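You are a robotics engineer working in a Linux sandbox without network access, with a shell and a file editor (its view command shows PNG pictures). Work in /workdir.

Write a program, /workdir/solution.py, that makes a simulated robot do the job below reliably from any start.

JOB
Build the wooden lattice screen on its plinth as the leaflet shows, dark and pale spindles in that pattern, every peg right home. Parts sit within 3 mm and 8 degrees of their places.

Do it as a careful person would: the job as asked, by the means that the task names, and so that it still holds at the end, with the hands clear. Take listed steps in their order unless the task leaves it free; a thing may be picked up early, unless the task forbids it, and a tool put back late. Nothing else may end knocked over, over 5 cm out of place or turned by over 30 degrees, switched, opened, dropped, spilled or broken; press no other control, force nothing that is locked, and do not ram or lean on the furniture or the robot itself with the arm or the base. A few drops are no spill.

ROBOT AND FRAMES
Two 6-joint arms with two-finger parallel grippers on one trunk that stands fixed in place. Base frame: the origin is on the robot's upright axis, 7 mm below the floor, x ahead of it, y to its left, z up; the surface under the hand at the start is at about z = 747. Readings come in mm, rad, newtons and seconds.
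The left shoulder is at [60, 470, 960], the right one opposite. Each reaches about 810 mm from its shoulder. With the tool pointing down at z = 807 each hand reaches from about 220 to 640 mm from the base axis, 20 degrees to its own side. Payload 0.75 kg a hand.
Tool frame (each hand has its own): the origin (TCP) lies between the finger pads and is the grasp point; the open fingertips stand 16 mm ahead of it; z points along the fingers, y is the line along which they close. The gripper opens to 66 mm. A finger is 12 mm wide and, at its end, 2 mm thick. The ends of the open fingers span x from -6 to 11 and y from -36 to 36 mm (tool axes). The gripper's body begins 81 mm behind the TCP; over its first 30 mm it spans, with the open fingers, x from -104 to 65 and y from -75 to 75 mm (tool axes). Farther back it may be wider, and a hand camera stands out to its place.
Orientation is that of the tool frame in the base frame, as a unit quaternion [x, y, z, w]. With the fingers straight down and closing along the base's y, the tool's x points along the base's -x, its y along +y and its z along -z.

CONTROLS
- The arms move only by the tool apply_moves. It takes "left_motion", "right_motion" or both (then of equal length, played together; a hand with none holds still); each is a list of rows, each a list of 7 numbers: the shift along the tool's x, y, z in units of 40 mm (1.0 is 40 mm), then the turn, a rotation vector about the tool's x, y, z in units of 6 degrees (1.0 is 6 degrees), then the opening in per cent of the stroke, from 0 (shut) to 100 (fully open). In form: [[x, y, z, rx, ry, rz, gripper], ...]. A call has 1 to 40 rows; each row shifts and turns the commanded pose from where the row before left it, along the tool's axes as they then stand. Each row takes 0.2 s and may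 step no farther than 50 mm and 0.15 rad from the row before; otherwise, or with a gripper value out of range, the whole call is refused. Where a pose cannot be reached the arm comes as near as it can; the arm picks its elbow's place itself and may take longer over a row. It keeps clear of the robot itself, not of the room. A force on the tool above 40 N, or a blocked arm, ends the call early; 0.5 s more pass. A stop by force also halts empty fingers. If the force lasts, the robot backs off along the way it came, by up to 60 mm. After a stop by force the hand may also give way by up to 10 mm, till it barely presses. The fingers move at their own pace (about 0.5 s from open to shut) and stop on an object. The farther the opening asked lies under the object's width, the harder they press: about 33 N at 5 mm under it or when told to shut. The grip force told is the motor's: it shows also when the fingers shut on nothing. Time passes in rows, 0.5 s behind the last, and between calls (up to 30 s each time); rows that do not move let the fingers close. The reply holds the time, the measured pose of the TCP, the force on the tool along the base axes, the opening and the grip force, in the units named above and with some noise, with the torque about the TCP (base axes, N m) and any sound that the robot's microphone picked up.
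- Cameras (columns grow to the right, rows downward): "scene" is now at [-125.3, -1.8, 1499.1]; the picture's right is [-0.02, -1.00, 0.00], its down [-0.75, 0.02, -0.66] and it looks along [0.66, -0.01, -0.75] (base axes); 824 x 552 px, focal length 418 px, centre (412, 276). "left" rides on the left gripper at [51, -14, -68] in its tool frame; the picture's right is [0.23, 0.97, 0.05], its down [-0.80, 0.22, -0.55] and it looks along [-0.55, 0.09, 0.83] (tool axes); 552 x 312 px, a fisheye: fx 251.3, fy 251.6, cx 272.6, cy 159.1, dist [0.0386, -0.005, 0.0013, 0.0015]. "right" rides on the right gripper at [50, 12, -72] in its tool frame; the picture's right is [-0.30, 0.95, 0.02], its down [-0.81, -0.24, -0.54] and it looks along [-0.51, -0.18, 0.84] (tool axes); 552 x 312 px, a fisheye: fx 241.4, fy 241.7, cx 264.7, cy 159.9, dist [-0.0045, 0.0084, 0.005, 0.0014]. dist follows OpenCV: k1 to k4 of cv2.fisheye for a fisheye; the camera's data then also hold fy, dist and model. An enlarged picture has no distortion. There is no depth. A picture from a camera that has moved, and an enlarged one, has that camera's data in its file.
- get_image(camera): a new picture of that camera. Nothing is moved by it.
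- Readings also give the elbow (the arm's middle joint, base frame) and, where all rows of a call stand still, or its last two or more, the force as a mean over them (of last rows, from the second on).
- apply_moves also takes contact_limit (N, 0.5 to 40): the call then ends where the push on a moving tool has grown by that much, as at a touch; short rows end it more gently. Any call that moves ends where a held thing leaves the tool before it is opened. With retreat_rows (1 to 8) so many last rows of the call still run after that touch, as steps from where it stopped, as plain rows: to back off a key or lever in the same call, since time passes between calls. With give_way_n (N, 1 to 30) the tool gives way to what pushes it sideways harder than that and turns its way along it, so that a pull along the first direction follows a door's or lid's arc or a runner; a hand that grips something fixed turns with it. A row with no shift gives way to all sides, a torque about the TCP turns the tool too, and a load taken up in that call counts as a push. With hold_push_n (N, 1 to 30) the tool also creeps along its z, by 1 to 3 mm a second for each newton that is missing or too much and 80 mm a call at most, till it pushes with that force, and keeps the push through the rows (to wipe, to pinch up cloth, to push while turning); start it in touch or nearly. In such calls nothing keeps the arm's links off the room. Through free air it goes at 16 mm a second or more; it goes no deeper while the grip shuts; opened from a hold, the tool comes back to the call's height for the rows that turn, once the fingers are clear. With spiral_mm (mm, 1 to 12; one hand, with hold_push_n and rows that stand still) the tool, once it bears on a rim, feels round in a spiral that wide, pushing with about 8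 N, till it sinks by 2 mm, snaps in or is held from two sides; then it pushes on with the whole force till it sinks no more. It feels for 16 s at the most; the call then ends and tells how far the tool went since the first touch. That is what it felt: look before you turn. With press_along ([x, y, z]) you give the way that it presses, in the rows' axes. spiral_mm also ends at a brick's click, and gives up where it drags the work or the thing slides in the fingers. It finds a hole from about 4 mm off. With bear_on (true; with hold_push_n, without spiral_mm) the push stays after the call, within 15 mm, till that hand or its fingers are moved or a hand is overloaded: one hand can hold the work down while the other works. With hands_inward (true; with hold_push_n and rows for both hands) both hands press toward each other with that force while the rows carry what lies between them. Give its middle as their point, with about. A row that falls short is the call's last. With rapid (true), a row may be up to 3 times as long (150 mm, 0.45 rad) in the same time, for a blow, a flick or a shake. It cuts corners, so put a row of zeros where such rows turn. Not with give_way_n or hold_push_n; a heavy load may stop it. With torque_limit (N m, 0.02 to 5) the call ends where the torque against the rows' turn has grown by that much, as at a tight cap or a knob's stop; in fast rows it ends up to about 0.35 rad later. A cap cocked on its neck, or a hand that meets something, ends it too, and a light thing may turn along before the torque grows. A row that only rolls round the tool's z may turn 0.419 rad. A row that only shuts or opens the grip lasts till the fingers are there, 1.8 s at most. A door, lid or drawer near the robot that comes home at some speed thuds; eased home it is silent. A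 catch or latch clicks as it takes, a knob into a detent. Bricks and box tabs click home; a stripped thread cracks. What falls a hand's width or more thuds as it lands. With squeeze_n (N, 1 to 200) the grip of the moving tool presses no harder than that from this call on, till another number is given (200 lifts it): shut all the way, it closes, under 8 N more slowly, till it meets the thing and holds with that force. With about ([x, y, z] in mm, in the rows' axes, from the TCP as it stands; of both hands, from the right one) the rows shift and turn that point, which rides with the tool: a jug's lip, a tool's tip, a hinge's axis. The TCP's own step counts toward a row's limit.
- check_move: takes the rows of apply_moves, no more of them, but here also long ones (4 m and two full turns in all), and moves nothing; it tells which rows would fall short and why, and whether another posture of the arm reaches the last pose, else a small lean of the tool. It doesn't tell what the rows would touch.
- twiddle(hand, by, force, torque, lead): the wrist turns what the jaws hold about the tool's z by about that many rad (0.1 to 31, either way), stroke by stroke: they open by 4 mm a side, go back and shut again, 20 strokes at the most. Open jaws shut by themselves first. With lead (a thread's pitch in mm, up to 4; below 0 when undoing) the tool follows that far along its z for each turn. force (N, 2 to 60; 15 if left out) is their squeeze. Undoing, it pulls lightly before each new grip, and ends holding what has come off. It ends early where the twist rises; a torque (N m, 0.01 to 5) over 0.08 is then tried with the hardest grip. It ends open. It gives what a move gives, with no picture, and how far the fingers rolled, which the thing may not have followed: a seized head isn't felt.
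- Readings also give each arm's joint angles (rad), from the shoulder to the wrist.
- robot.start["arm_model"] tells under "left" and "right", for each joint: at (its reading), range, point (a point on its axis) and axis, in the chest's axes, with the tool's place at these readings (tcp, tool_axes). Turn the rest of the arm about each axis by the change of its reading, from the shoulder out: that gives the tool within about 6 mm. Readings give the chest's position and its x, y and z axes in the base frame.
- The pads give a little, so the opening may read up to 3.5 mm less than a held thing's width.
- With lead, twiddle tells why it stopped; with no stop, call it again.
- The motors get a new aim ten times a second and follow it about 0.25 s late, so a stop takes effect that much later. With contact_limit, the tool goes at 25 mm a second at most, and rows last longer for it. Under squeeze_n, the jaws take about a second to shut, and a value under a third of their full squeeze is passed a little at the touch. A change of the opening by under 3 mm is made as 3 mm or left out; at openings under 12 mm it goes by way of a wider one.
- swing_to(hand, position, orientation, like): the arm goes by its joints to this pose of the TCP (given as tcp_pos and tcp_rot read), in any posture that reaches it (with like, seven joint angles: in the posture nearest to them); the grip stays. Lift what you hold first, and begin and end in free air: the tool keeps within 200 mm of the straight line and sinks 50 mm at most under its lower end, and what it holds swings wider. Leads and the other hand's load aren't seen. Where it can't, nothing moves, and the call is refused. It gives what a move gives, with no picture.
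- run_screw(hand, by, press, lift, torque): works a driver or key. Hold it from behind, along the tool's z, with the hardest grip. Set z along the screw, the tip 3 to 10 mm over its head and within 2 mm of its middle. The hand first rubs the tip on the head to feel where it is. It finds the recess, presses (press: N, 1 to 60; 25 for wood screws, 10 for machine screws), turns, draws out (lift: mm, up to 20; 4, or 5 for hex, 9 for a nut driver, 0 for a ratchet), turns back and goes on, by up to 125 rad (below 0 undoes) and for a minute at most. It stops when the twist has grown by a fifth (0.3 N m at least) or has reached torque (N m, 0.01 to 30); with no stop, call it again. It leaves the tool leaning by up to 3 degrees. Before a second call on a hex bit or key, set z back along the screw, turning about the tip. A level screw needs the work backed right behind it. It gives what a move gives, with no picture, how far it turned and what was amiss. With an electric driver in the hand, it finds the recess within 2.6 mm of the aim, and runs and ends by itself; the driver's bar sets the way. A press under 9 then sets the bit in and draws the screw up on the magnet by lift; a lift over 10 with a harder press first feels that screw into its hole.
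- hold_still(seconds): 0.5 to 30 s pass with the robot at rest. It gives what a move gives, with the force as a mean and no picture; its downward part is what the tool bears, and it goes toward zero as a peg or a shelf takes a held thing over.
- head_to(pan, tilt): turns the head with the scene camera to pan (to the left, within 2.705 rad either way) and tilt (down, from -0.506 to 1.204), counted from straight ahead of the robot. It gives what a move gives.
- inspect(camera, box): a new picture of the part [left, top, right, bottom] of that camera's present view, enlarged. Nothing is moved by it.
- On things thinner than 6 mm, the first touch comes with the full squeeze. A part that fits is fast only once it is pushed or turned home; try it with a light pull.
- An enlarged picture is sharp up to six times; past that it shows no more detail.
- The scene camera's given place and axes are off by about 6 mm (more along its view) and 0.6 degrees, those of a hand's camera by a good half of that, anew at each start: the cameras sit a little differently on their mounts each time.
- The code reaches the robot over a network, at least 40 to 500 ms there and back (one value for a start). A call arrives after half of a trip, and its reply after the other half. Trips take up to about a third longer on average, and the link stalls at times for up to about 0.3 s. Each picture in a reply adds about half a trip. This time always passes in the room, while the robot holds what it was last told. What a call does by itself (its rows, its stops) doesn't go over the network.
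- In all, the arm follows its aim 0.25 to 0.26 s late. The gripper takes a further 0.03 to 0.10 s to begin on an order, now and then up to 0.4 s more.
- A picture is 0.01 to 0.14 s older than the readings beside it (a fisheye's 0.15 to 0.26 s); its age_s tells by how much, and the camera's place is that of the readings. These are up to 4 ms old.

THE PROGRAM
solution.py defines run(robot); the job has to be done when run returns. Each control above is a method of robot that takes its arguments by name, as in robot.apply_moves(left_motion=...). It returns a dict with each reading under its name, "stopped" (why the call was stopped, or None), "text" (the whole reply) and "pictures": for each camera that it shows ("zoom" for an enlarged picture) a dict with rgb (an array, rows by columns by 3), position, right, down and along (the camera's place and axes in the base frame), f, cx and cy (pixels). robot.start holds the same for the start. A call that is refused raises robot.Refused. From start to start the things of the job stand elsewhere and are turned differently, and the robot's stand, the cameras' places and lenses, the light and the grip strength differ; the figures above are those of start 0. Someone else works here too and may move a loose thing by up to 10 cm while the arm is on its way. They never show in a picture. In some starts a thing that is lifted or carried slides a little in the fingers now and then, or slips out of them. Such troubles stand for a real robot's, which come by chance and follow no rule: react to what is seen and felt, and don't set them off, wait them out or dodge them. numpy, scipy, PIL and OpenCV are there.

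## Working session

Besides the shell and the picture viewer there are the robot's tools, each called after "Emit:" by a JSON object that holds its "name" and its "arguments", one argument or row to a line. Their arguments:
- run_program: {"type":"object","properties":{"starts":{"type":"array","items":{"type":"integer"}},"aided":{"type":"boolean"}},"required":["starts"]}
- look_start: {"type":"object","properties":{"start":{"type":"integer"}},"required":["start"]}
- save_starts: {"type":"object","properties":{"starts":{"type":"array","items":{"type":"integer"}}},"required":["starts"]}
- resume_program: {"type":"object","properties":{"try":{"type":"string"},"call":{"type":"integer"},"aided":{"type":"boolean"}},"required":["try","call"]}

Start 0 reads:
clock: 0.0
left_tcp_pos: [322.8, 144.0, 1054.6]
left_tcp_rot: [0.003, 1.0, 0.006, -0.004]
left_ft_force: [0.3, -1.2, 0.0]
left_moment: [0.06, 0.03, 0.02]
left_opening: 65.9
left_finger_force: 0.0
left_joint angles: [0.894, 0.215, 0.0, 1.309, 0.0, 1.634, 0.887]
left_elbow: [136.9, 375.1, 1240.1]
right_tcp_pos: [329.0, -125.9, 1050.9]
right_tcp_rot: [-0.003, 1.0, -0.004, -0.006]
right_ft_force: [0.2, -0.8, -0.1]
right_moment: [0.01, 0.0, 0.02]
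right_opening: 65.9
right_finger_force: 0.1
right_joint angles: [0.906, 0.281, 0.0, 1.225, 0.003, 1.649, 0.901]
right_elbow: [147.0, -359.0, 1231.9]
chest position: [-0.1, 0.1, 960.2]
chest axes: [[1.0, -0.0003, 0.0], [0.0003, 1.0, 0.0], [0.0, 0.0, 1.0]]
head pan, tilt: [-0.023, 0.855]
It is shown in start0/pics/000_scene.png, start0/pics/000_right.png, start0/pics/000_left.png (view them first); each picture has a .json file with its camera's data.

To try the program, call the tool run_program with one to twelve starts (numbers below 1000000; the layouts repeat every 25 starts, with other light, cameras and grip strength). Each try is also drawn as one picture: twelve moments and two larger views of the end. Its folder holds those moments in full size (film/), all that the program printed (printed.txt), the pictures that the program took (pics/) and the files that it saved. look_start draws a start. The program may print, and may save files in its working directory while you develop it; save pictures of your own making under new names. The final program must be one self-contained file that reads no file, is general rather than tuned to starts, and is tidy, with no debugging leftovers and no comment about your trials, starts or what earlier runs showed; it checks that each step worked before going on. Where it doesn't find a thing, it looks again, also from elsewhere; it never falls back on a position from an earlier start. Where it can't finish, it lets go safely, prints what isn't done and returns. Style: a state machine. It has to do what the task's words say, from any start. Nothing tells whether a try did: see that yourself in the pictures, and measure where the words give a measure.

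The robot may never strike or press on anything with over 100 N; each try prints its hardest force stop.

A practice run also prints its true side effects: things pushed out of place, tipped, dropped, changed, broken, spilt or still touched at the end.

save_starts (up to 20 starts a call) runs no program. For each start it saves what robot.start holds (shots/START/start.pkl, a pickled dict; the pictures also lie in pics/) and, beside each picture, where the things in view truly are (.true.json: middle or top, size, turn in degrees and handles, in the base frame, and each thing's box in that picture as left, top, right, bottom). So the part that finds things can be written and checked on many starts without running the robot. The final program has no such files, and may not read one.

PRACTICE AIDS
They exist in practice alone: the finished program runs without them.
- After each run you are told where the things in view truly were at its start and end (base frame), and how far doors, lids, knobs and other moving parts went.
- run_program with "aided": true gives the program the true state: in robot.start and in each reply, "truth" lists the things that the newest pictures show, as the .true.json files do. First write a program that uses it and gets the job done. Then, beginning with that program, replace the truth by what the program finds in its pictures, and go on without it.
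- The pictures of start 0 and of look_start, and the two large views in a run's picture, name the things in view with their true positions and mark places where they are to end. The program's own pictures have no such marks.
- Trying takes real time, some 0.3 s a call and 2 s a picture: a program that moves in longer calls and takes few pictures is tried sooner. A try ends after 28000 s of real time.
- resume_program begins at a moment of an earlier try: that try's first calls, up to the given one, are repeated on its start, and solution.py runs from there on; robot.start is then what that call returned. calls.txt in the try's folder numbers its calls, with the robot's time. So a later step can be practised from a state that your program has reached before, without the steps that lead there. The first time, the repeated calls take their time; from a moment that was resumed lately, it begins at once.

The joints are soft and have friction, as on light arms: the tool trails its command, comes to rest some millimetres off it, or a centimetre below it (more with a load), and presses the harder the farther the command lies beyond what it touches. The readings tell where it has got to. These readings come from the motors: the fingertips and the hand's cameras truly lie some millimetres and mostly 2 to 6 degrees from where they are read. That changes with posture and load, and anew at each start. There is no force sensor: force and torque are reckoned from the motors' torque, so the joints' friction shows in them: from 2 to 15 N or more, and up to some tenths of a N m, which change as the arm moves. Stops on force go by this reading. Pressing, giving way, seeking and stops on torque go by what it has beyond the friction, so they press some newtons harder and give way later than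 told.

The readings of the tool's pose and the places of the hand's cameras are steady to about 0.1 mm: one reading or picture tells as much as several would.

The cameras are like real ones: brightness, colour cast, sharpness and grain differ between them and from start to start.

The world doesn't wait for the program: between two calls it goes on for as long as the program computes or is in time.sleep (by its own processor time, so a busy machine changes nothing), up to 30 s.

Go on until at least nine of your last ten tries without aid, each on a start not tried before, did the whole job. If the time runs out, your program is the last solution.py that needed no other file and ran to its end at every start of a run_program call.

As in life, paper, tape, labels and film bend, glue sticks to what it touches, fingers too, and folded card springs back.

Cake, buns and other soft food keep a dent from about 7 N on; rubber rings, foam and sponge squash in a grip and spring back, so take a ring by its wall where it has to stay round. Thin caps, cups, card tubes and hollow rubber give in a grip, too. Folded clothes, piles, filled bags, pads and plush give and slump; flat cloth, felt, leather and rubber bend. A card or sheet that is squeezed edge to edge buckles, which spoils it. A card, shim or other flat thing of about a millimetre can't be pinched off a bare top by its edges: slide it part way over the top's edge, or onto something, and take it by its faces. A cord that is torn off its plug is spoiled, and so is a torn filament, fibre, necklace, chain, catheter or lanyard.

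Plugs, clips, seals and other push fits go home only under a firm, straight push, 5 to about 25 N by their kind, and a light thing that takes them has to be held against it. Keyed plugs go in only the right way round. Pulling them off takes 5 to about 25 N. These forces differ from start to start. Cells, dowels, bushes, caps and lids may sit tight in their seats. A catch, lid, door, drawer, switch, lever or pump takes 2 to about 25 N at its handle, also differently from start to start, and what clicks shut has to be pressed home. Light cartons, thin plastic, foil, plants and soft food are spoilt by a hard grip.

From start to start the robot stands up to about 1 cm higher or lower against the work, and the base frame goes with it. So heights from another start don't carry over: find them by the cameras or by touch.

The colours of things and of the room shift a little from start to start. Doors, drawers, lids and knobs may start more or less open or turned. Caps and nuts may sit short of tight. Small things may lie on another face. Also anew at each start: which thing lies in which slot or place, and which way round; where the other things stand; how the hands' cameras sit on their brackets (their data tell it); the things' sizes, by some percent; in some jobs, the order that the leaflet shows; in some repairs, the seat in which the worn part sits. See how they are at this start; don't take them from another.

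```bash
cd /workdir; ls -laR . | head -50; for f in start0/pics/*.json; do echo $f; cat $f; echo; done
```

```text
.:
total 16
drwxr-xr-x  4 agent agent 4096 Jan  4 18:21 .
drwxr-xr-x 22 root  root  4096 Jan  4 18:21 ..
drwxr-xr-x  2 agent agent 4096 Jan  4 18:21 pics
drwxr-xr-x  3 agent agent 4096 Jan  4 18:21 start0

./pics:
total 8
drwxr-xr-x 2 agent agent 4096 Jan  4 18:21 .
drwxr-xr-x 4 agent agent 4096 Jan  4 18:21 ..

./start0:
total 12
drwxr-xr-x 3 agent agent 4096 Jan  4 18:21 .
drwxr-xr-x 4 agent agent 4096 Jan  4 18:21 ..
drwxr-xr-x 2 agent agent 4096 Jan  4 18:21 pics

./start0/pics:
total 1280
drwxr-xr-x 2 agent agent   4096 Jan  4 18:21 .
drwxr-xr-x 3 agent agent   4096 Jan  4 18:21 ..
-rw-r--r-- 1 agent agent    270 Jan  1  1970 000_left.json
-rw-r--r-- 1 agent agent 277329 Jan  1  1970 000_left.png
-rw-r--r-- 1 agent agent    272 Jan  1  1970 000_right.json
-rw-r--r-- 1 agent agent 283271 Jan  1  1970 000_right.png
-rw-r--r-- 1 agent agent    196 Jan  1  1970 000_scene.json
-rw-r--r-- 1 agent agent 720936 Jan  1  1970 000_scene.png
start0/pics/000_left.json
{"position": [272.5, 129.6, 1123.2], "right": [-0.2285, 0.973, -0.0319], "down": [0.8097, 0.2082, 0.5486], "along": [0.5404, 0.0995, -0.8355], "f": 251.3, "cx": 272.6, "cy": 159.1, "fy": 251.6, "dist": [0.0386, -0.005, 0.0013, 0.0015], "model": "fisheye", "age_s": 0.22}
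start0/pics/000_right.json
{"position": [281.3, -113.4, 1123.6], "right": [0.2919, 0.9558, -0.0366], "down": [0.8175, -0.2294, 0.5282], "along": [0.4965, -0.1842, -0.8483], "f": 241.4, "cx": 264.7, "cy": 159.9, "fy": 241.7, "dist": [-0.0045, 0.0084, 0.005, 0.0014], "model": "fisheye", "age_s": 0.2}
start0/pics/000_scene.json
{"position": [-125.3, -1.8, 1499.1], "right": [-0.0228, -0.9997, 0.0], "down": [-0.7542, 0.0172, -0.6564], "along": [0.6562, -0.015, -0.7544], "f": 417.7, "cx": 412.0, "cy": 276.0, "age_s": 0.044}
```

View /workdir/start0/pics/000_scene.png

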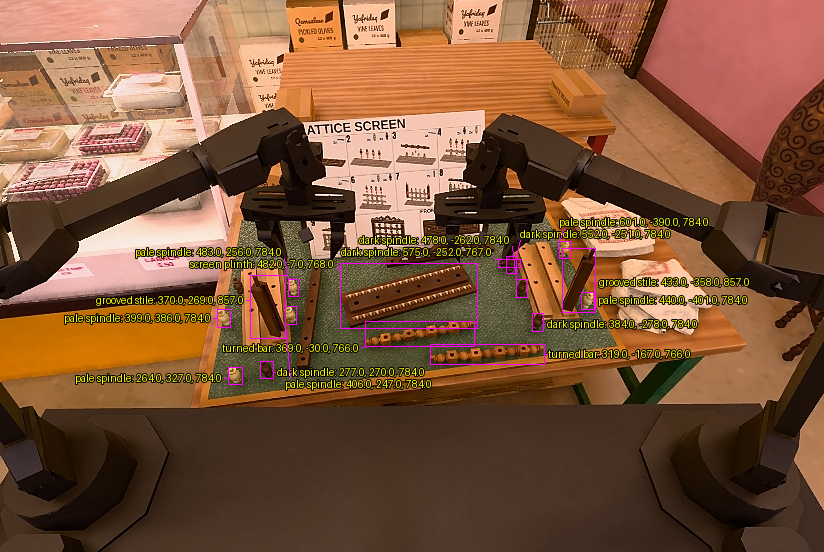

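View /workdir/start0/pics/000_right.png

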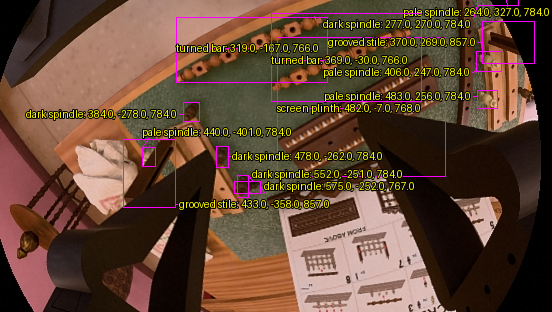

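View /workdir/start0/pics/000_left.png

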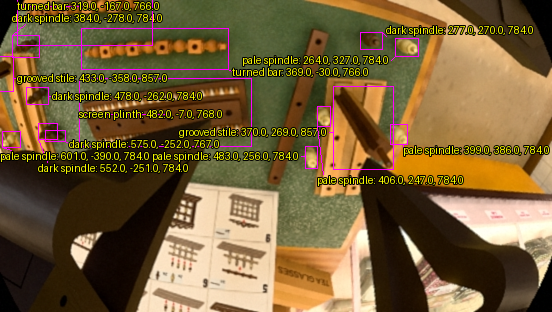

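Emit:
{"name": "save_starts", "arguments": {
  "starts": [0,1,2,3,4,5,6,7,8,9,10,11,12,13,14,15,16,17,18,19]
}}

```text
shots/0: start.pkl, pics/000_scene.true.json, pics/000_right.true.json, pics/000_left.true.json
shots/1: start.pkl, pics/000_scene.true.json, pics/000_right.true.json, pics/000_left.true.json
shots/2: start.pkl, pics/000_scene.true.json, pics/000_right.true.json, pics/000_left.true.json
shots/3: start.pkl, pics/000_scene.true.json, pics/000_right.true.json, pics/000_left.true.json
shots/4: start.pkl, pics/000_scene.true.json, pics/000_right.true.json, pics/000_left.true.json
shots/5: start.pkl, pics/000_scene.true.json, pics/000_right.true.json, pics/000_left.true.json
shots/6: start.pkl, pics/000_scene.true.json, pics/000_right.true.json, pics/000_left.true.json
shots/7: start.pkl, pics/000_scene.true.json, pics/000_right.true.json, pics/000_left.true.json
shots/8: start.pkl, pics/000_scene.true.json, pics/000_right.true.json, pics/000_left.true.json
shots/9: start.pkl, pics/000_scene.true.json, pics/000_right.true.json, pics/000_left.true.json
shots/10: start.pkl, pics/000_scene.true.json, pics/000_right.true.json, pics/000_left.true.json
shots/11: start.pkl, pics/000_scene.true.json, pics/000_right.true.json, pics/000_left.true.json
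shots/12: start.pkl, pics/000_scene.true.json, pics/000_right.true.json, pics/000_left.true.json
shots/13: start.pkl, pics/000_scene.true.json, pics/000_right.true.json, pics/000_left.true.json
shots/14: start.pkl, pics/000_scene.true.json, pics/000_right.true.json, pics/000_left.true.json
shots/15: start.pkl, pics/000_scene.true.json, pics/000_right.true.json, pics/000_left.true.json
shots/16: start.pkl, pics/000_scene.true.json, pics/000_right.true.json, pics/000_left.true.json
shots/17: start.pkl, pics/000_scene.true.json, pics/000_right.true.json, pics/000_left.true.json
shots/18: start.pkl, pics/000_scene.true.json, pics/000_right.true.json, pics/000_left.true.json
shots/19: start.pkl, pics/000_scene.true.json, pics/000_right.true.json, pics/000_left.true.json
```

```bash
cd /workdir; ls -R shots | head -40; ls pics | head; nproc; free -g; python3 -c "import cv2, scipy, numpy; print(cv2.__version__, scipy.__version__, numpy.__version__)"; pip list 2>/dev/null
```

```text
shots:
0
1
10
11
12
13
14
15
16
17
18
19
2
3
4
5
6
7
8
9

shots/0:
pics
start.pkl

shots/0/pics:
000_left.json
000_left.png
000_left.true.json
000_right.json
000_right.png
000_right.true.json
000_scene.json
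000_scene.png
000_scene.true.json

shots/1:
pics
start.pkl
2
               total        used        free      shared  buff/cache   available
Mem:               3           0           3           0           0           3
Swap:              0           0           0
4.12.0 1.16.1 2.3.5
```

```bash
cd /workdir; cat shots/0/pics/000_scene.true.json; echo; python3 -c "
import pickle
d=pickle.load(open('shots/0/start.pkl','rb'))
for k,v in d.items():
    if k!='pictures': print(k,':',v)
for k,v in d['pictures'].items(): print(k,{a:(b if a!='rgb' else b.shape) for a,b in v.items()})
"; python3 --version; which gcc g++ cc; python3 -c "import torch" ; python3 -c "import numba"; python3 -c "import matplotlib"; python3 -c "import sklearn"
```

```text
{"time_s": 0.0, "things": [{"name": "screen plinth", "centre": [482.0, -7.0, 768.0], "size": [302.0, 94.0, 23.0], "yaw": -71.0, "tilt": 0, "foot_top_z": [757.0, 780.0], "box": [340, 263, 477, 328]}, {"name": "grooved stile", "centre": [370.0, 269.0, 857.0], "size": [23.0, 23.0, 189.0], "yaw": -106.0, "tilt": 0, "foot_top_z": [763.0, 951.0], "box": [250, 275, 285, 338]}, {"name": "grooved stile", "centre": [433.0, -358.0, 857.0], "size": [23.0, 23.0, 189.0], "yaw": 70.0, "tilt": 0, "foot_top_z": [763.0, 951.0], "box": [562, 248, 595, 312]}, {"name": "dark spindle", "centre": [384.0, -278.0, 784.0], "size": [20.0, 20.0, 55.0], "yaw": 18.0, "tilt": 0, "foot_top_z": [757.0, 812.0], "box": [532, 313, 543, 331]}, {"name": "pale spindle", "centre": [264.0, 327.0, 784.0], "size": [20.0, 20.0, 55.0], "yaw": -90.0, "tilt": 0, "foot_top_z": [757.0, 812.0], "box": [228, 367, 242, 384]}, {"name": "pale spindle", "centre": [399.0, 386.0, 784.0], "size": [20.0, 20.0, 55.0], "yaw": -135.0, "tilt": 0, "foot_top_z": [757.0, 812.0], "box": [217, 309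, 230, 327]}, {"name": "dark spindle", "centre": [575.0, -252.0, 767.0], "size": [20.0, 20.0, 55.0], "yaw": 9.0, "tilt": 90, "foot_top_z": [754.0, 779.0], "box": [498, 259, 520, 267]}, {"name": "turned bar", "centre": [319.0, -167.0, 766.0], "size": [234.0, 19.0, 19.0], "yaw": 95.0, "tilt": 0, "foot_top_z": [757.0, 776.0], "box": [430, 344, 544, 364]}, {"name": "pale spindle", "centre": [440.0, -401.0, 784.0], "size": [20.0, 20.0, 55.0], "yaw": -112.0, "tilt": 0, "foot_top_z": [757.0, 812.0], "box": [581, 292, 594, 309]}, {"name": "dark spindle", "centre": [277.0, 270.0, 784.0], "size": [20.0, 20.0, 55.0], "yaw": 31.0, "tilt": 0, "foot_top_z": [757.0, 812.0], "box": [260, 361, 273, 378]}, {"name": "dark spindle", "centre": [478.0, -262.0, 784.0], "size": [20.0, 20.0, 55.0], "yaw": -96.0, "tilt": 0, "foot_top_z": [757.0, 812.0], "box": [516, 279, 527, 297]}, {"name": "pale spindle", "centre": [483.0, 256.0, 784.0], "size": [20.0, 20.0, 55.0], "yaw": 171.0, "tilt": 0, "foot_top_z": [757.0, 812.0], "box": [288, 279, 298, 296]}, {"name": "turned bar", "centre": [369.0, -30.0, 766.0], "size": [234.0, 19.0, 19.0], "yaw": -79.0, "tilt": 0, "foot_top_z": [757.0, 776.0], "box": [365, 321, 474, 346]}, {"name": "dark spindle", "centre": [552.0, -251.0, 784.0], "size": [20.0, 20.0, 55.0], "yaw": -52.0, "tilt": 0, "foot_top_z": [757.0, 812.0], "box": [506, 256, 516, 273]}, {"name": "pale spindle", "centre": [406.0, 247.0, 784.0], "size": [20.0, 20.0, 55.0], "yaw": -174.0, "tilt": 0, "foot_top_z": [757.0, 812.0], "box": [285, 306, 296, 324]}, {"name": "pale spindle", "centre": [601.0, -390.0, 784.0], "size": [20.0, 20.0, 55.0], "yaw": 99.0, "tilt": 0, "foot_top_z": [757.0, 812.0], "box": [559, 241, 570, 258]}]}
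stopped : None
text : clock: 0.0
left_tcp_pos: [322.8, 144.0, 1054.6]
left_tcp_rot: [0.003, 1.0, 0.006, -0.004]
left_ft_force: [0.3, -1.2, 0.0]
left_moment: [0.06, 0.03, 0.02]
left_opening: 65.9
left_finger_force: 0.0
left_joint angles: [0.894, 0.215, 0.0, 1.309, 0.0, 1.634, 0.887]
left_elbow: [136.9, 375.1, 1240.1]
right_tcp_pos: [329.0, -125.9, 1050.9]
right_tcp_rot: [-0.003, 1.0, -0.004, -0.006]
right_ft_force: [0.2, -0.8, -0.1]
right_moment: [0.01, 0.0, 0.02]
right_opening: 65.9
right_finger_force: 0.1
right_joint angles: [0.906, 0.281, 0.0, 1.225, 0.003, 1.649, 0.901]
right_elbow: [147.0, -359.0, 1231.9]
chest position: [-0.1, 0.1, 960.2]
chest axes: [[1.0, -0.0003, 0.0], [0.0003, 1.0, 0.0], [0.0, 0.0, 1.0]]
head pan, tilt: [-0.023, 0.855]
clock : 0.0
left_tcp_pos : [322.8, 144.0, 1054.6]
left_tcp_rot : [0.003, 1.0, 0.006, -0.004]
left_ft_force : [0.3, -1.2, 0.0]
left_moment : [0.06, 0.03, 0.02]
left_opening : 65.9
left_finger_force : 0.0
left_joint angles : [0.894, 0.215, 0.0, 1.309, 0.0, 1.634, 0.887]
left_elbow : [136.9, 375.1, 1240.1]
right_tcp_pos : [329.0, -125.9, 1050.9]
right_tcp_rot : [-0.003, 1.0, -0.004, -0.006]
right_ft_force : [0.2, -0.8, -0.1]
right_moment : [0.01, 0.0, 0.02]
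right_opening : 65.9
right_finger_force : 0.1
right_joint angles : [0.906, 0.281, 0.0, 1.225, 0.003, 1.649, 0.901]
right_elbow : [147.0, -359.0, 1231.9]
chest position : [-0.1, 0.1, 960.2]
chest axes : [[1.0, -0.0003, 0.0], [0.0003, 1.0, 0.0], [0.0, 0.0, 1.0]]
head pan, tilt : [-0.023, 0.855]
arm_model : {'left': {'at': [0.89291, 0.21468, 0.0, 1.30917, 0.0, 1.63345, 0.88733], 'range': [[-3.05433, 3.05433], [-1.81514, 1.22173], [0.0, 0.0], [0.03491, 3.10669], [-3.05433, 3.05433], [-1.8326, 2.19911], [-3.05433, 3.05433]], 'point': [[60.0, 470.0, -48.1], [60.0, 470.0, 0.0], [60.0, 470.0, 0.0], [136.6, 374.9, 280.4], [261.9, 219.3, 289.8], [324.5, 141.5, 294.5], [323.5, 142.8, 189.8]], 'axis': [[0.0, 0.0, -1.0], [0.7789, 0.6272, 0.0], [0.0, 0.0, 0.0], [0.7789, 0.6272, 0.0], [-0.6265, 0.778, -0.047], [0.7789, 0.6272, 0.0001], [0.0098, -0.0123, 0.9999]], 'slides': [False, False, False, False, False, False, False], 'tcp': [322.6, 144.0, 94.8], 'tool_axes': [[-0.9999, 0.0046, 0.009], [0.0047, 0.9999, 0.0122], [-0.009, 0.0123, -0.9999]]}, 'right': {'at': [0.90583, 0.28135, 0.0, 1.22574, 0.00367, 1.64951, 0.89989], 'range': [[-3.05433, 3.05433], [-1.81514, 1.22173], [0.0, 0.0], [0.03491, 3.10669], [-3.05433, 3.05433], [-1.8326, 2.19911], [-3.05433, 3.05433]], 'point': [[60.0, -470.0, -48.0], [60.0, -470.0, 0.0], [60.0, -470.0, 0.0], [146.7, -359.4, 271.7], [269.9, -202.3, 284.4], [331.4, -123.8, 290.7], [330.2, -124.8, 186.0]], 'axis': [[0.0, 0.0, 1.0], [-0.7869, 0.617, 0.0], [0.0, 0.0, 0.0], [-0.7869, 0.617, 0.0], [0.6158, 0.7853, 0.0636], [-0.7871, 0.6168, 0.0037], [-0.0122, -0.0096, -0.9999]], 'slides': [False, False, False, False, False, False, False], 'tcp': [329.1, -125.7, 91.0], 'tool_axes': [[-0.9999, -0.0053, 0.0115], [-0.0054, 0.9999, -0.0095], [-0.0114, -0.0096, -0.9999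]]}}
scene {'position': array([-125.3,   -1.8, 1499.1]), 'right': array([-0.0228, -0.9997,  0.    ]), 'down': array([-0.7542,  0.0172, -0.6564]), 'along': array([ 0.6562, -0.015 , -0.7544]), 'f': 417.7, 'cx': 412.0, 'cy': 276.0, 'age_s': 0.044, 'rgb': (552, 824, 3)}
right {'position': array([ 281.3, -113.4, 1123.6]), 'right': array([ 0.2919,  0.9558, -0.0366]), 'down': array([ 0.8175, -0.2294,  0.5282]), 'along': array([ 0.4965, -0.1842, -0.8483]), 'f': 241.4, 'cx': 264.7, 'cy': 159.9, 'fy': 241.7, 'dist': array([-0.0045,  0.0084,  0.005 ,  0.0014]), 'model': 'fisheye', 'age_s': 0.2, 'rgb': (312, 552, 3)}
left {'position': array([ 272.5,  129.6, 1123.2]), 'right': array([-0.2285,  0.973 , -0.0319]), 'down': array([0.8097, 0.2082, 0.5486]), 'along': array([ 0.5404,  0.0995, -0.8355]), 'f': 251.3, 'cx': 272.6, 'cy': 159.1, 'fy': 251.6, 'dist': array([ 0.0386, -0.005 ,  0.0013,  0.0015]), 'model': 'fisheye', 'age_s': 0.22, 'rgb': (312, 552, 3)}
Python 3.13.15which: no gcc in (/usr/local/sbin:/usr/local/bin:/usr/sbin:/usr/bin:/sbin:/bin)
which: no g++ in (/usr/local/sbin:/usr/local/bin:/usr/sbin:/usr/bin:/sbin:/bin)
which: no cc in (/usr/local/sbin:/usr/local/bin:/usr/sbin:/usr/bin:/sbin:/bin)
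Traceback (most recent call last):
  File "<string>", line 1, in <module>
    import torch
ModuleNotFoundError: No module named 'torch'
Traceback (most recent call last):
  File "<string>", line 1, in <module>
    import numba
ModuleNotFoundError: No module named 'numba'
Traceback (most recent call last):
  File "<string>", line 1, in <module>
    import matplotlib
ModuleNotFoundError: No module named 'matplotlib'
Traceback (most recent call last):
  File "<string>", line 1, in <module>
    import sklearn
ModuleNotFoundError: No module named 'sklearn'
```

View /workdir/shots/0/pics/000_scene.png

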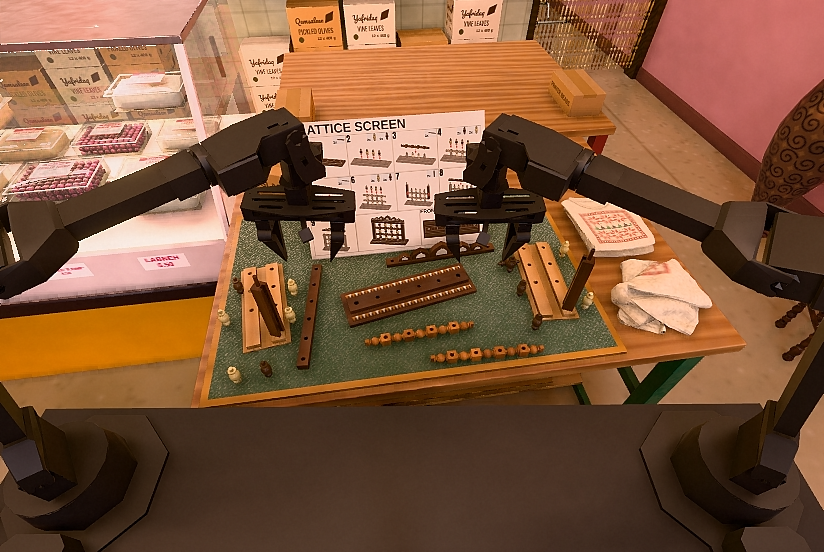

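Emit:
{"name": "save_starts", "arguments": {
  "starts": [20,21,22,23,24]
}}

```text
shots/20: start.pkl, pics/000_scene.true.json, pics/000_right.true.json, pics/000_left.true.json
shots/21: start.pkl, pics/000_scene.true.json, pics/000_right.true.json, pics/000_left.true.json
shots/22: start.pkl, pics/000_scene.true.json, pics/000_right.true.json, pics/000_left.true.json
shots/23: start.pkl, pics/000_scene.true.json, pics/000_right.true.json, pics/000_left.true.json
shots/24: start.pkl, pics/000_scene.true.json, pics/000_right.true.json, pics/000_left.true.json
```

```bash
cd /workdir; cat > solution.py <<'EOF'
import numpy as np, pickle, json
from PIL import Image
def run(robot):
    s = robot.start
    print(s.get('truth'))
    r = robot.swing_to(hand='left', position=[250, 480, 1100], orientation=[0,1,0,0])
    print(r['text'])
    r = robot.swing_to(hand='right', position=[250, -480, 1100], orientation=[0,1,0,0])
    print(r['text'])
    r = robot.get_image(camera='scene')
    print(r['text']); print(r.get('truth'))
    for b in ([280,100,500,270],[290,105,400,190],[390,105,500,190],[290,165,400,265],[390,165,500,265],[200,240,340,400],[330,230,490,340],[350,300,560,380],[490,220,620,350]):
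        r = robot.inspect(camera='scene', box=b)
        print(r['text'], {k:(v if k!='rgb' else v.shape) for k,v in r['pictures']['zoom'].items()})
    r = robot.apply_moves(left_motion=[[0,0,0,0,0,0,100]])
    print(r['text'], r['pictures'].keys())
EOF
```

```text
(no output)
```

Emit:
{"name": "run_program", "arguments": {
  "starts": [0],
  "aided": true
}}

```text
start 0: the program ran to its end; ended at 7 s after 13 calls; force stops 0; side effects: none; picture: runs/003_start0/film.png
truly, at the start (base frame, mm): screen plinth middle [482.0, -7.0, 768.0], turned -71.0 degrees; grooved stile middle [370.0, 269.0, 857.0], turned -106.0 degrees; grooved stile middle [433.0, -358.0, 857.0], turned 70.0 degrees; dark spindle middle [384.0, -278.0, 784.0], turned 18.0 degrees; pale spindle middle [264.0, 327.0, 784.0], turned -90.0 degrees; pale spindle middle [399.0, 386.0, 784.0], turned -135.0 degrees; dark spindle middle [575.0, -252.0, 767.0], turned 9.0 degrees; turned bar middle [319.0, -167.0, 766.0], turned 95.0 degrees; pale spindle middle [440.0, -401.0, 784.0], turned -112.0 degrees; dark spindle middle [277.0, 270.0, 784.0], turned 31.0 degrees; dark spindle middle [478.0, -262.0, 784.0], turned -96.0 degrees; pale spindle middle [483.0, 256.0, 784.0], turned 171.0 degrees; turned bar middle [369.0, -30.0, 766.0], turned -79.0 degrees; dark spindle middle [552.0, -251.0, 784.0], turned -52.0 degrees; pale spindle middle [406.0, 247.0, 784.0], turned -174.0 degrees; pale spindle middle [601.0, -390.0, 784.0], turned 99.0 degrees
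truly, at the end (base frame, mm): screen plinth middle [482.0, -7.0, 768.0], turned -71.0 degrees; grooved stile middle [370.0, 269.0, 857.0], turned -106.0 degrees; grooved stile middle [433.0, -358.0, 857.0], turned 70.0 degrees; dark spindle middle [384.0, -278.0, 784.0], turned 18.0 degrees; pale spindle middle [264.0, 327.0, 784.0], turned -90.0 degrees; pale spindle middle [399.0, 386.0, 784.0], turned -135.0 degrees; dark spindle middle [575.0, -252.0, 767.0], turned 9.0 degrees; turned bar middle [319.0, -167.0, 766.0], turned 95.0 degrees; pale spindle middle [440.0, -401.0, 784.0], turned -112.0 degrees; dark spindle middle [277.0, 270.0, 784.0], turned 31.0 degrees; dark spindle middle [478.0, -262.0, 784.0], turned -96.0 degrees; pale spindle middle [483.0, 256.0, 784.0], turned 171.0 degrees; turned bar middle [369.0, -30.0, 766.0], turned -79.0 degrees; dark spindle middle [552.0, -251.0, 784.0], turned -52.0 degrees; pale spindle middle [406.0, 247.0, 784.0], turned -174.0 degrees; pale spindle middle [601.0, -390.0, 784.0], turned 99.0 degrees
2, -0.0148, -0.7544]), 'f': 2306.0, 'cx': 781.8, 'cy': 612.7, 'age_s': 0.025, 'rgb': (552, 824, 3)}
5.52 times; it has an f, cx and cy of its own {'position': array([-125.3,   -1.8, 1499.1]), 'right': array([-0.0225, -0.9997,  0.    ]), 'down': array([-0.7542,  0.017 , -0.6564]), 'along': array([ 0.6562, -0.0148, -0.7544]), 'f': 2306.0, 'cx': 229.8, 'cy': 612.7, 'age_s': 0.036, 'rgb': (552, 824, 3)}
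3.45 times; it has an f, cx and cy of its own {'position': array([-125.3,   -1.8, 1499.1]), 'right': array([-0.0225, -0.9997,  0.    ]), 'down': array([-0.7542,  0.017 , -0.6564]), 'along': array([ 0.6562, -0.0148, -0.7544]), 'f': 1441.2, 'cx': 901.9, 'cy': 124.2, 'age_s': 0.046, 'rgb': (552, 824, 3)}
5.02 times; it has an f, cx and cy of its own {'position': array([-125.3,   -1.8, 1499.1]), 'right': array([-0.0225, -0.9997,  0.    ]), 'down': array([-0.7542,  0.017 , -0.6564]), 'along': array([ 0.6562, -0.0148, -0.7544]), 'f': 2096.3, 'cx': 422.0, 'cy': 230.8, 'age_s': 0.047, 'rgb': (552, 824, 3)}
3.92 times; it has an f, cx and cy of its own {'position': array([-125.3,   -1.8, 1499.1]), 'right': array([-0.0225, -0.9997,  0.    ]), 'down': array([-0.7542,  0.017 , -0.6564]), 'along': array([ 0.6562, -0.0148, -0.7544]), 'f': 1639.2, 'cx': 243.3, 'cy': 24.9, 'age_s': 0.024, 'rgb': (552, 824, 3)}
4.25 times; it has an f, cx and cy of its own {'position': array([-125.3,   -1.8, 1499.1]), 'right': array([-0.0225, -0.9997,  0.    ]), 'down': array([-0.7542,  0.017 , -0.6564]), 'along': array([ 0.6562, -0.0148, -0.7544]), 'f': 1773.8, 'cx': -195.2, 'cy': 237.8, 'age_s': 0.024, 'rgb': (552, 824, 3)}
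clock: 6.7
left_tcp_pos: [252.1, 479.2, 1097.3]
left_tcp_rot: [0.001, 1.0, -0.001, -0.004]
left_ft_force: [6.8, -0.7, 3.9]
left_mean force: [6.46, -0.37, 3.86]
left_moment: [-0.07, -0.33, -0.02]
left_opening: 65.9
left_finger_force: 0.1
left_joint angles: [-0.049, -0.536, 0.0, 1.944, 0.002, 1.744, -0.052]
left_elbow: [-41.9, 464.9, 1248.1]
right_tcp_pos: [251.9, -479.2, 1097.5]
right_tcp_rot: [0.0, 1.0, 0.003, -0.004]
right_ft_force: [6.3, -0.1, 3.2]
right_mean force: [6.59, 0.45, 3.8]
right_moment: [0.02, -0.35, 0.0]
right_opening: 65.9
right_finger_force: 0.0
right_joint angles: [-0.052, -0.536, 0.0, 1.943, 0.003, 1.744, -0.052]
right_elbow: [-41.9, -465.0, 1248.0]
left joints allow a turn about the tool's z of: [2.967, -2.967]
chest position: [-0.1, 0.1, 960.2]
chest axes: [[1.0, 0.0, 0.0], [0.0, 1.0, 0.0], [0.0, 0.0, 1.0]]
head pan, tilt: [-0.023, 0.855] dict_keys([])
```

```bash
cd /workdir; ls -R runs/003_start0 | head -80; cat runs/003_start0/calls.txt; head -c 6000 runs/003_start0/printed.txt
```

```text
runs/003_start0:
calls.txt
film
film.png
pics
printed.txt
solution.py

runs/003_start0/film:
00_0s.png
01_0s.png
02_0s.png
03_4s.png
04_4s.png
05_4s.png
06_4s.png
07_4s.png
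08_4s.png
09_7s.png
10_7s.png
11_7s.png

runs/003_start0/pics:
000_left.json
000_left.png
000_right.json
000_right.png
000_scene.json
000_scene.png
003_scene.json
003_scene.png
004_zoom.json
004_zoom.png
005_zoom.json
005_zoom.png
006_zoom.json
006_zoom.png
007_zoom.json
007_zoom.png
008_zoom.json
008_zoom.png
009_zoom.json
009_zoom.png
010_zoom.json
010_zoom.png
011_zoom.json
011_zoom.png
012_zoom.json
012_zoom.png
1 1.9 s swing_to
2 3.8 s swing_to
3 3.9 s get_image
4 4.1 s inspect
5 4.3 s inspect
6 4.5 s inspect
7 4.8 s inspect
8 5.0 s inspect
9 5.2 s inspect
10 5.4 s inspect
11 5.6 s inspect
12 5.8 s inspect
13 6.7 s apply_moves
[{'name': 'screen plinth', 'centre': [482.0, -7.0, 768.0], 'size': [302.0, 94.0, 23.0], 'yaw': -71.0, 'tilt': 0, 'foot_top_z': [757.0, 780.0]}, {'name': 'grooved stile', 'centre': [370.0, 269.0, 857.0], 'size': [23.0, 23.0, 189.0], 'yaw': -106.0, 'tilt': 0, 'foot_top_z': [763.0, 951.0]}, {'name': 'grooved stile', 'centre': [433.0, -358.0, 857.0], 'size': [23.0, 23.0, 189.0], 'yaw': 70.0, 'tilt': 0, 'foot_top_z': [763.0, 951.0]}, {'name': 'dark spindle', 'centre': [384.0, -278.0, 784.0], 'size': [20.0, 20.0, 55.0], 'yaw': 18.0, 'tilt': 0, 'foot_top_z': [757.0, 812.0]}, {'name': 'pale spindle', 'centre': [264.0, 327.0, 784.0], 'size': [20.0, 20.0, 55.0], 'yaw': -90.0, 'tilt': 0, 'foot_top_z': [757.0, 812.0]}, {'name': 'pale spindle', 'centre': [399.0, 386.0, 784.0], 'size': [20.0, 20.0, 55.0], 'yaw': -135.0, 'tilt': 0, 'foot_top_z': [757.0, 812.0]}, {'name': 'dark spindle', 'centre': [575.0, -252.0, 767.0], 'size': [20.0, 20.0, 55.0], 'yaw': 9.0, 'tilt': 90, 'foot_top_z': [754.0, 779.0]}, {'name': 'turned bar', 'centre': [319.0, -167.0, 766.0], 'size': [234.0, 19.0, 19.0], 'yaw': 95.0, 'tilt': 0, 'foot_top_z': [757.0, 776.0]}, {'name': 'pale spindle',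 'centre': [440.0, -401.0, 784.0], 'size': [20.0, 20.0, 55.0], 'yaw': -112.0, 'tilt': 0, 'foot_top_z': [757.0, 812.0]}, {'name': 'dark spindle', 'centre': [277.0, 270.0, 784.0], 'size': [20.0, 20.0, 55.0], 'yaw': 31.0, 'tilt': 0, 'foot_top_z': [757.0, 812.0]}, {'name': 'dark spindle', 'centre': [478.0, -262.0, 784.0], 'size': [20.0, 20.0, 55.0], 'yaw': -96.0, 'tilt': 0, 'foot_top_z': [757.0, 812.0]}, {'name': 'pale spindle', 'centre': [483.0, 256.0, 784.0], 'size': [20.0, 20.0, 55.0], 'yaw': 171.0, 'tilt': 0, 'foot_top_z': [757.0, 812.0]}, {'name': 'turned bar', 'centre': [369.0, -30.0, 766.0], 'size': [234.0, 19.0, 19.0], 'yaw': -79.0, 'tilt': 0, 'foot_top_z': [757.0, 776.0]}, {'name': 'dark spindle', 'centre': [552.0, -251.0, 784.0], 'size': [20.0, 20.0, 55.0], 'yaw': -52.0, 'tilt': 0, 'foot_top_z': [757.0, 812.0]}, {'name': 'pale spindle', 'centre': [406.0, 247.0, 784.0], 'size': [20.0, 20.0, 55.0], 'yaw': -174.0, 'tilt': 0, 'foot_top_z': [757.0, 812.0]}, {'name': 'pale spindle', 'centre': [601.0, -390.0, 784.0], 'size': [20.0, 20.0, 55.0], 'yaw': 99.0, 'tilt': 0, 'foot_top_z': [757.0, 812.0]}]
clock: 1.9
left_tcp_pos: [252.2, 479.2, 1097.5]
left_tcp_rot: [0.001, 1.0, -0.001, -0.004]
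left_ft_force: [6.0, -0.3, 4.0]
left_moment: [-0.04, -0.32, 0.03]
left_opening: 65.9
left_finger_force: 0.0
left_joint angles: [-0.049, -0.536, 0.0, 1.943, 0.002, 1.744, -0.052]
left_elbow: [-41.9, 464.9, 1248.1]
right_tcp_pos: [328.8, -125.6, 1050.9]
right_tcp_rot: [-0.003, 1.0, -0.004, -0.006]
right_ft_force: [0.2, -0.3, 0.3]
right_moment: [0.06, -0.14, -0.03]
right_opening: 65.9
right_finger_force: 0.0
right_joint angles: [0.906, 0.281, 0.0, 1.225, 0.005, 1.649, 0.901]
right_elbow: [147.0, -359.0, 1231.9]
chest position: [-0.1, 0.1, 960.2]
chest axes: [[1.0, 0.0001, 0.0], [-0.0001, 1.0, 0.0], [0.0, 0.0, 1.0]]
head pan, tilt: [-0.023, 0.855]
clock: 3.8
left_tcp_pos: [252.1, 479.1, 1097.3]
left_tcp_rot: [0.002, 1.0, -0.001, -0.004]
left_ft_force: [6.5, -0.2, 3.9]
left_moment: [-0.05, -0.31, 0.02]
left_opening: 65.9
left_finger_force: 0.0
left_joint angles: [-0.049, -0.536, 0.0, 1.944, 0.002, 1.744, -0.052]
left_elbow: [-41.9, 464.9, 1248.1]
right_tcp_pos: [252.4, -479.2, 1097.5]
right_tcp_rot: [0.001, 1.0, 0.002, -0.004]
right_ft_force: [6.5, 0.4, 3.5]
right_moment: [0.05, -0.25, -0.01]
right_opening: 65.9
right_finger_force: 0.1
right_joint angles: [-0.052, -0.534, 0.0, 1.943, 0.003, 1.744, -0.051]
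right_elbow: [-41.1, -465.1, 1248.9]
chest position: [-0.1, 0.1, 960.2]
chest axes: [[1.0, -0.0001, 0.0], [0.0001, 1.0, 0.0], [0.0, 0.0, 1.0]]
head pan, tilt: [-0.023, 0.855]
taken
[{'name': 'screen plinth', 'centre': [482.0, -7.0, 768.0], 'size': [302.0, 94.0, 23.0], 'yaw': -71.0, 'tilt': 0, 'foot_top_z': [757.0, 780.0]}, {'name': 'grooved stile', 'centre': [370.0, 269.0, 857.0], 'size': [23.0, 23.0, 189.0], 'yaw': -106.0, 'tilt': 0, 'foot_top_z': [763.0, 951.0]}, {'name': 'grooved stile', 'centre': [433.0, -358.0, 857.0], 'size': [23.0, 23.0, 189.0], 'yaw': 70.0, 'tilt': 0, 'foot_top_z': [763.0, 951.0]}, {'name': 'dark spindle', 'centre': [384.0, -278.0, 784.0], 'size': [20.0, 20.0, 55.0], 'yaw': 18.0, 'tilt': 0, 'foot_top_z': [757.0, 812.0]}, {'name': 'pale spindle', 'centre': [264.0, 327.0, 784.0], 'size': [20.0, 20.0, 55.0], 'yaw': -90.0, 'tilt': 0, 'foot_top_z': [757.0, 812.0]}, {'name': 'pale spindle', 'centre': [399.0, 386.0, 784.0], 'size': [20.0, 20.0, 55.0], 'yaw': -135.0, 'tilt': 0, 'foot_top_z': [757.0, 812.0]}, {'name': 'dark spindle', 'centre': [575.0, -252.0, 767.0], 'size': [20.0, 20.0, 55.0], 'yaw': 9.0, 'tilt': 90, 'foot_top_z': [754.0, 779.0]}, {'name': 'turned bar', 'centre': [319.0, -167.0, 766.0], 'size': [234.0, 19.0, 19.0], 'yaw': 95.0, 'tilt': 0, 'foot_top_z': [757.0, 776.0]}, {'name': 'pale spindle', 'centre': [440.0, -401.0, 784.0], 'size': [20.0, 20.0, 55.0], 'yaw': -112.0, 'tilt': 0, 'foot_top_z': [757.0, 812.0]}, {'name': 'dark spindle', 'centre': [277.0, 270.0, 784.0], 'size': [20.0, 20.0, 55.0], 'yaw': 31.0, 'tilt': 0, 'foot_top_z': [757.0, 812.0]}, {'name': 'dark spindle', 'centre': [478.0, -262.0, 784.0], 'size': [20.0, 20.0, 55.0], 'yaw': -96.0, 'tilt': 0, 'foot_top_z': [757.0, 812.0]}, {'name': 'pale spindle', 'centre': [483.0, 256.0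, 784.0], 'size': [20.0, 20.0, 55.0], 'yaw': 171.0, 'tilt': 0, 'foot_top_z': [757.0, 812.0]}, {'name': 'turned bar', 'centre': [369.0, -30.0, 766.0], 'size': [234.0, 19.0, 19.0], 'yaw': -79.0, 'tilt': 0, 'foot_top_z': [757.0, 776.0]}, {'name': 'dark spindle', 'centre': [552.0, -251.0, 784.0], 'size': [20.0, 20.0, 55.0], 'yaw': -52.0, 'tilt': 0, 'foot_top_z': [757.0, 812.0]}, {'name': 'pale spindle', 'centre': [406.0, 247.0, 784.0], 'size': [20.0, 20.0, 55.0], 'yaw': -174.0, 'tilt': 0, 'foot_top_z': [757.0, 812.0]}, {'name': 'pale spindle', 'centre': [601.0, -390.0, 784.0], 'size': [20.0, 20.0, 55.0],
```

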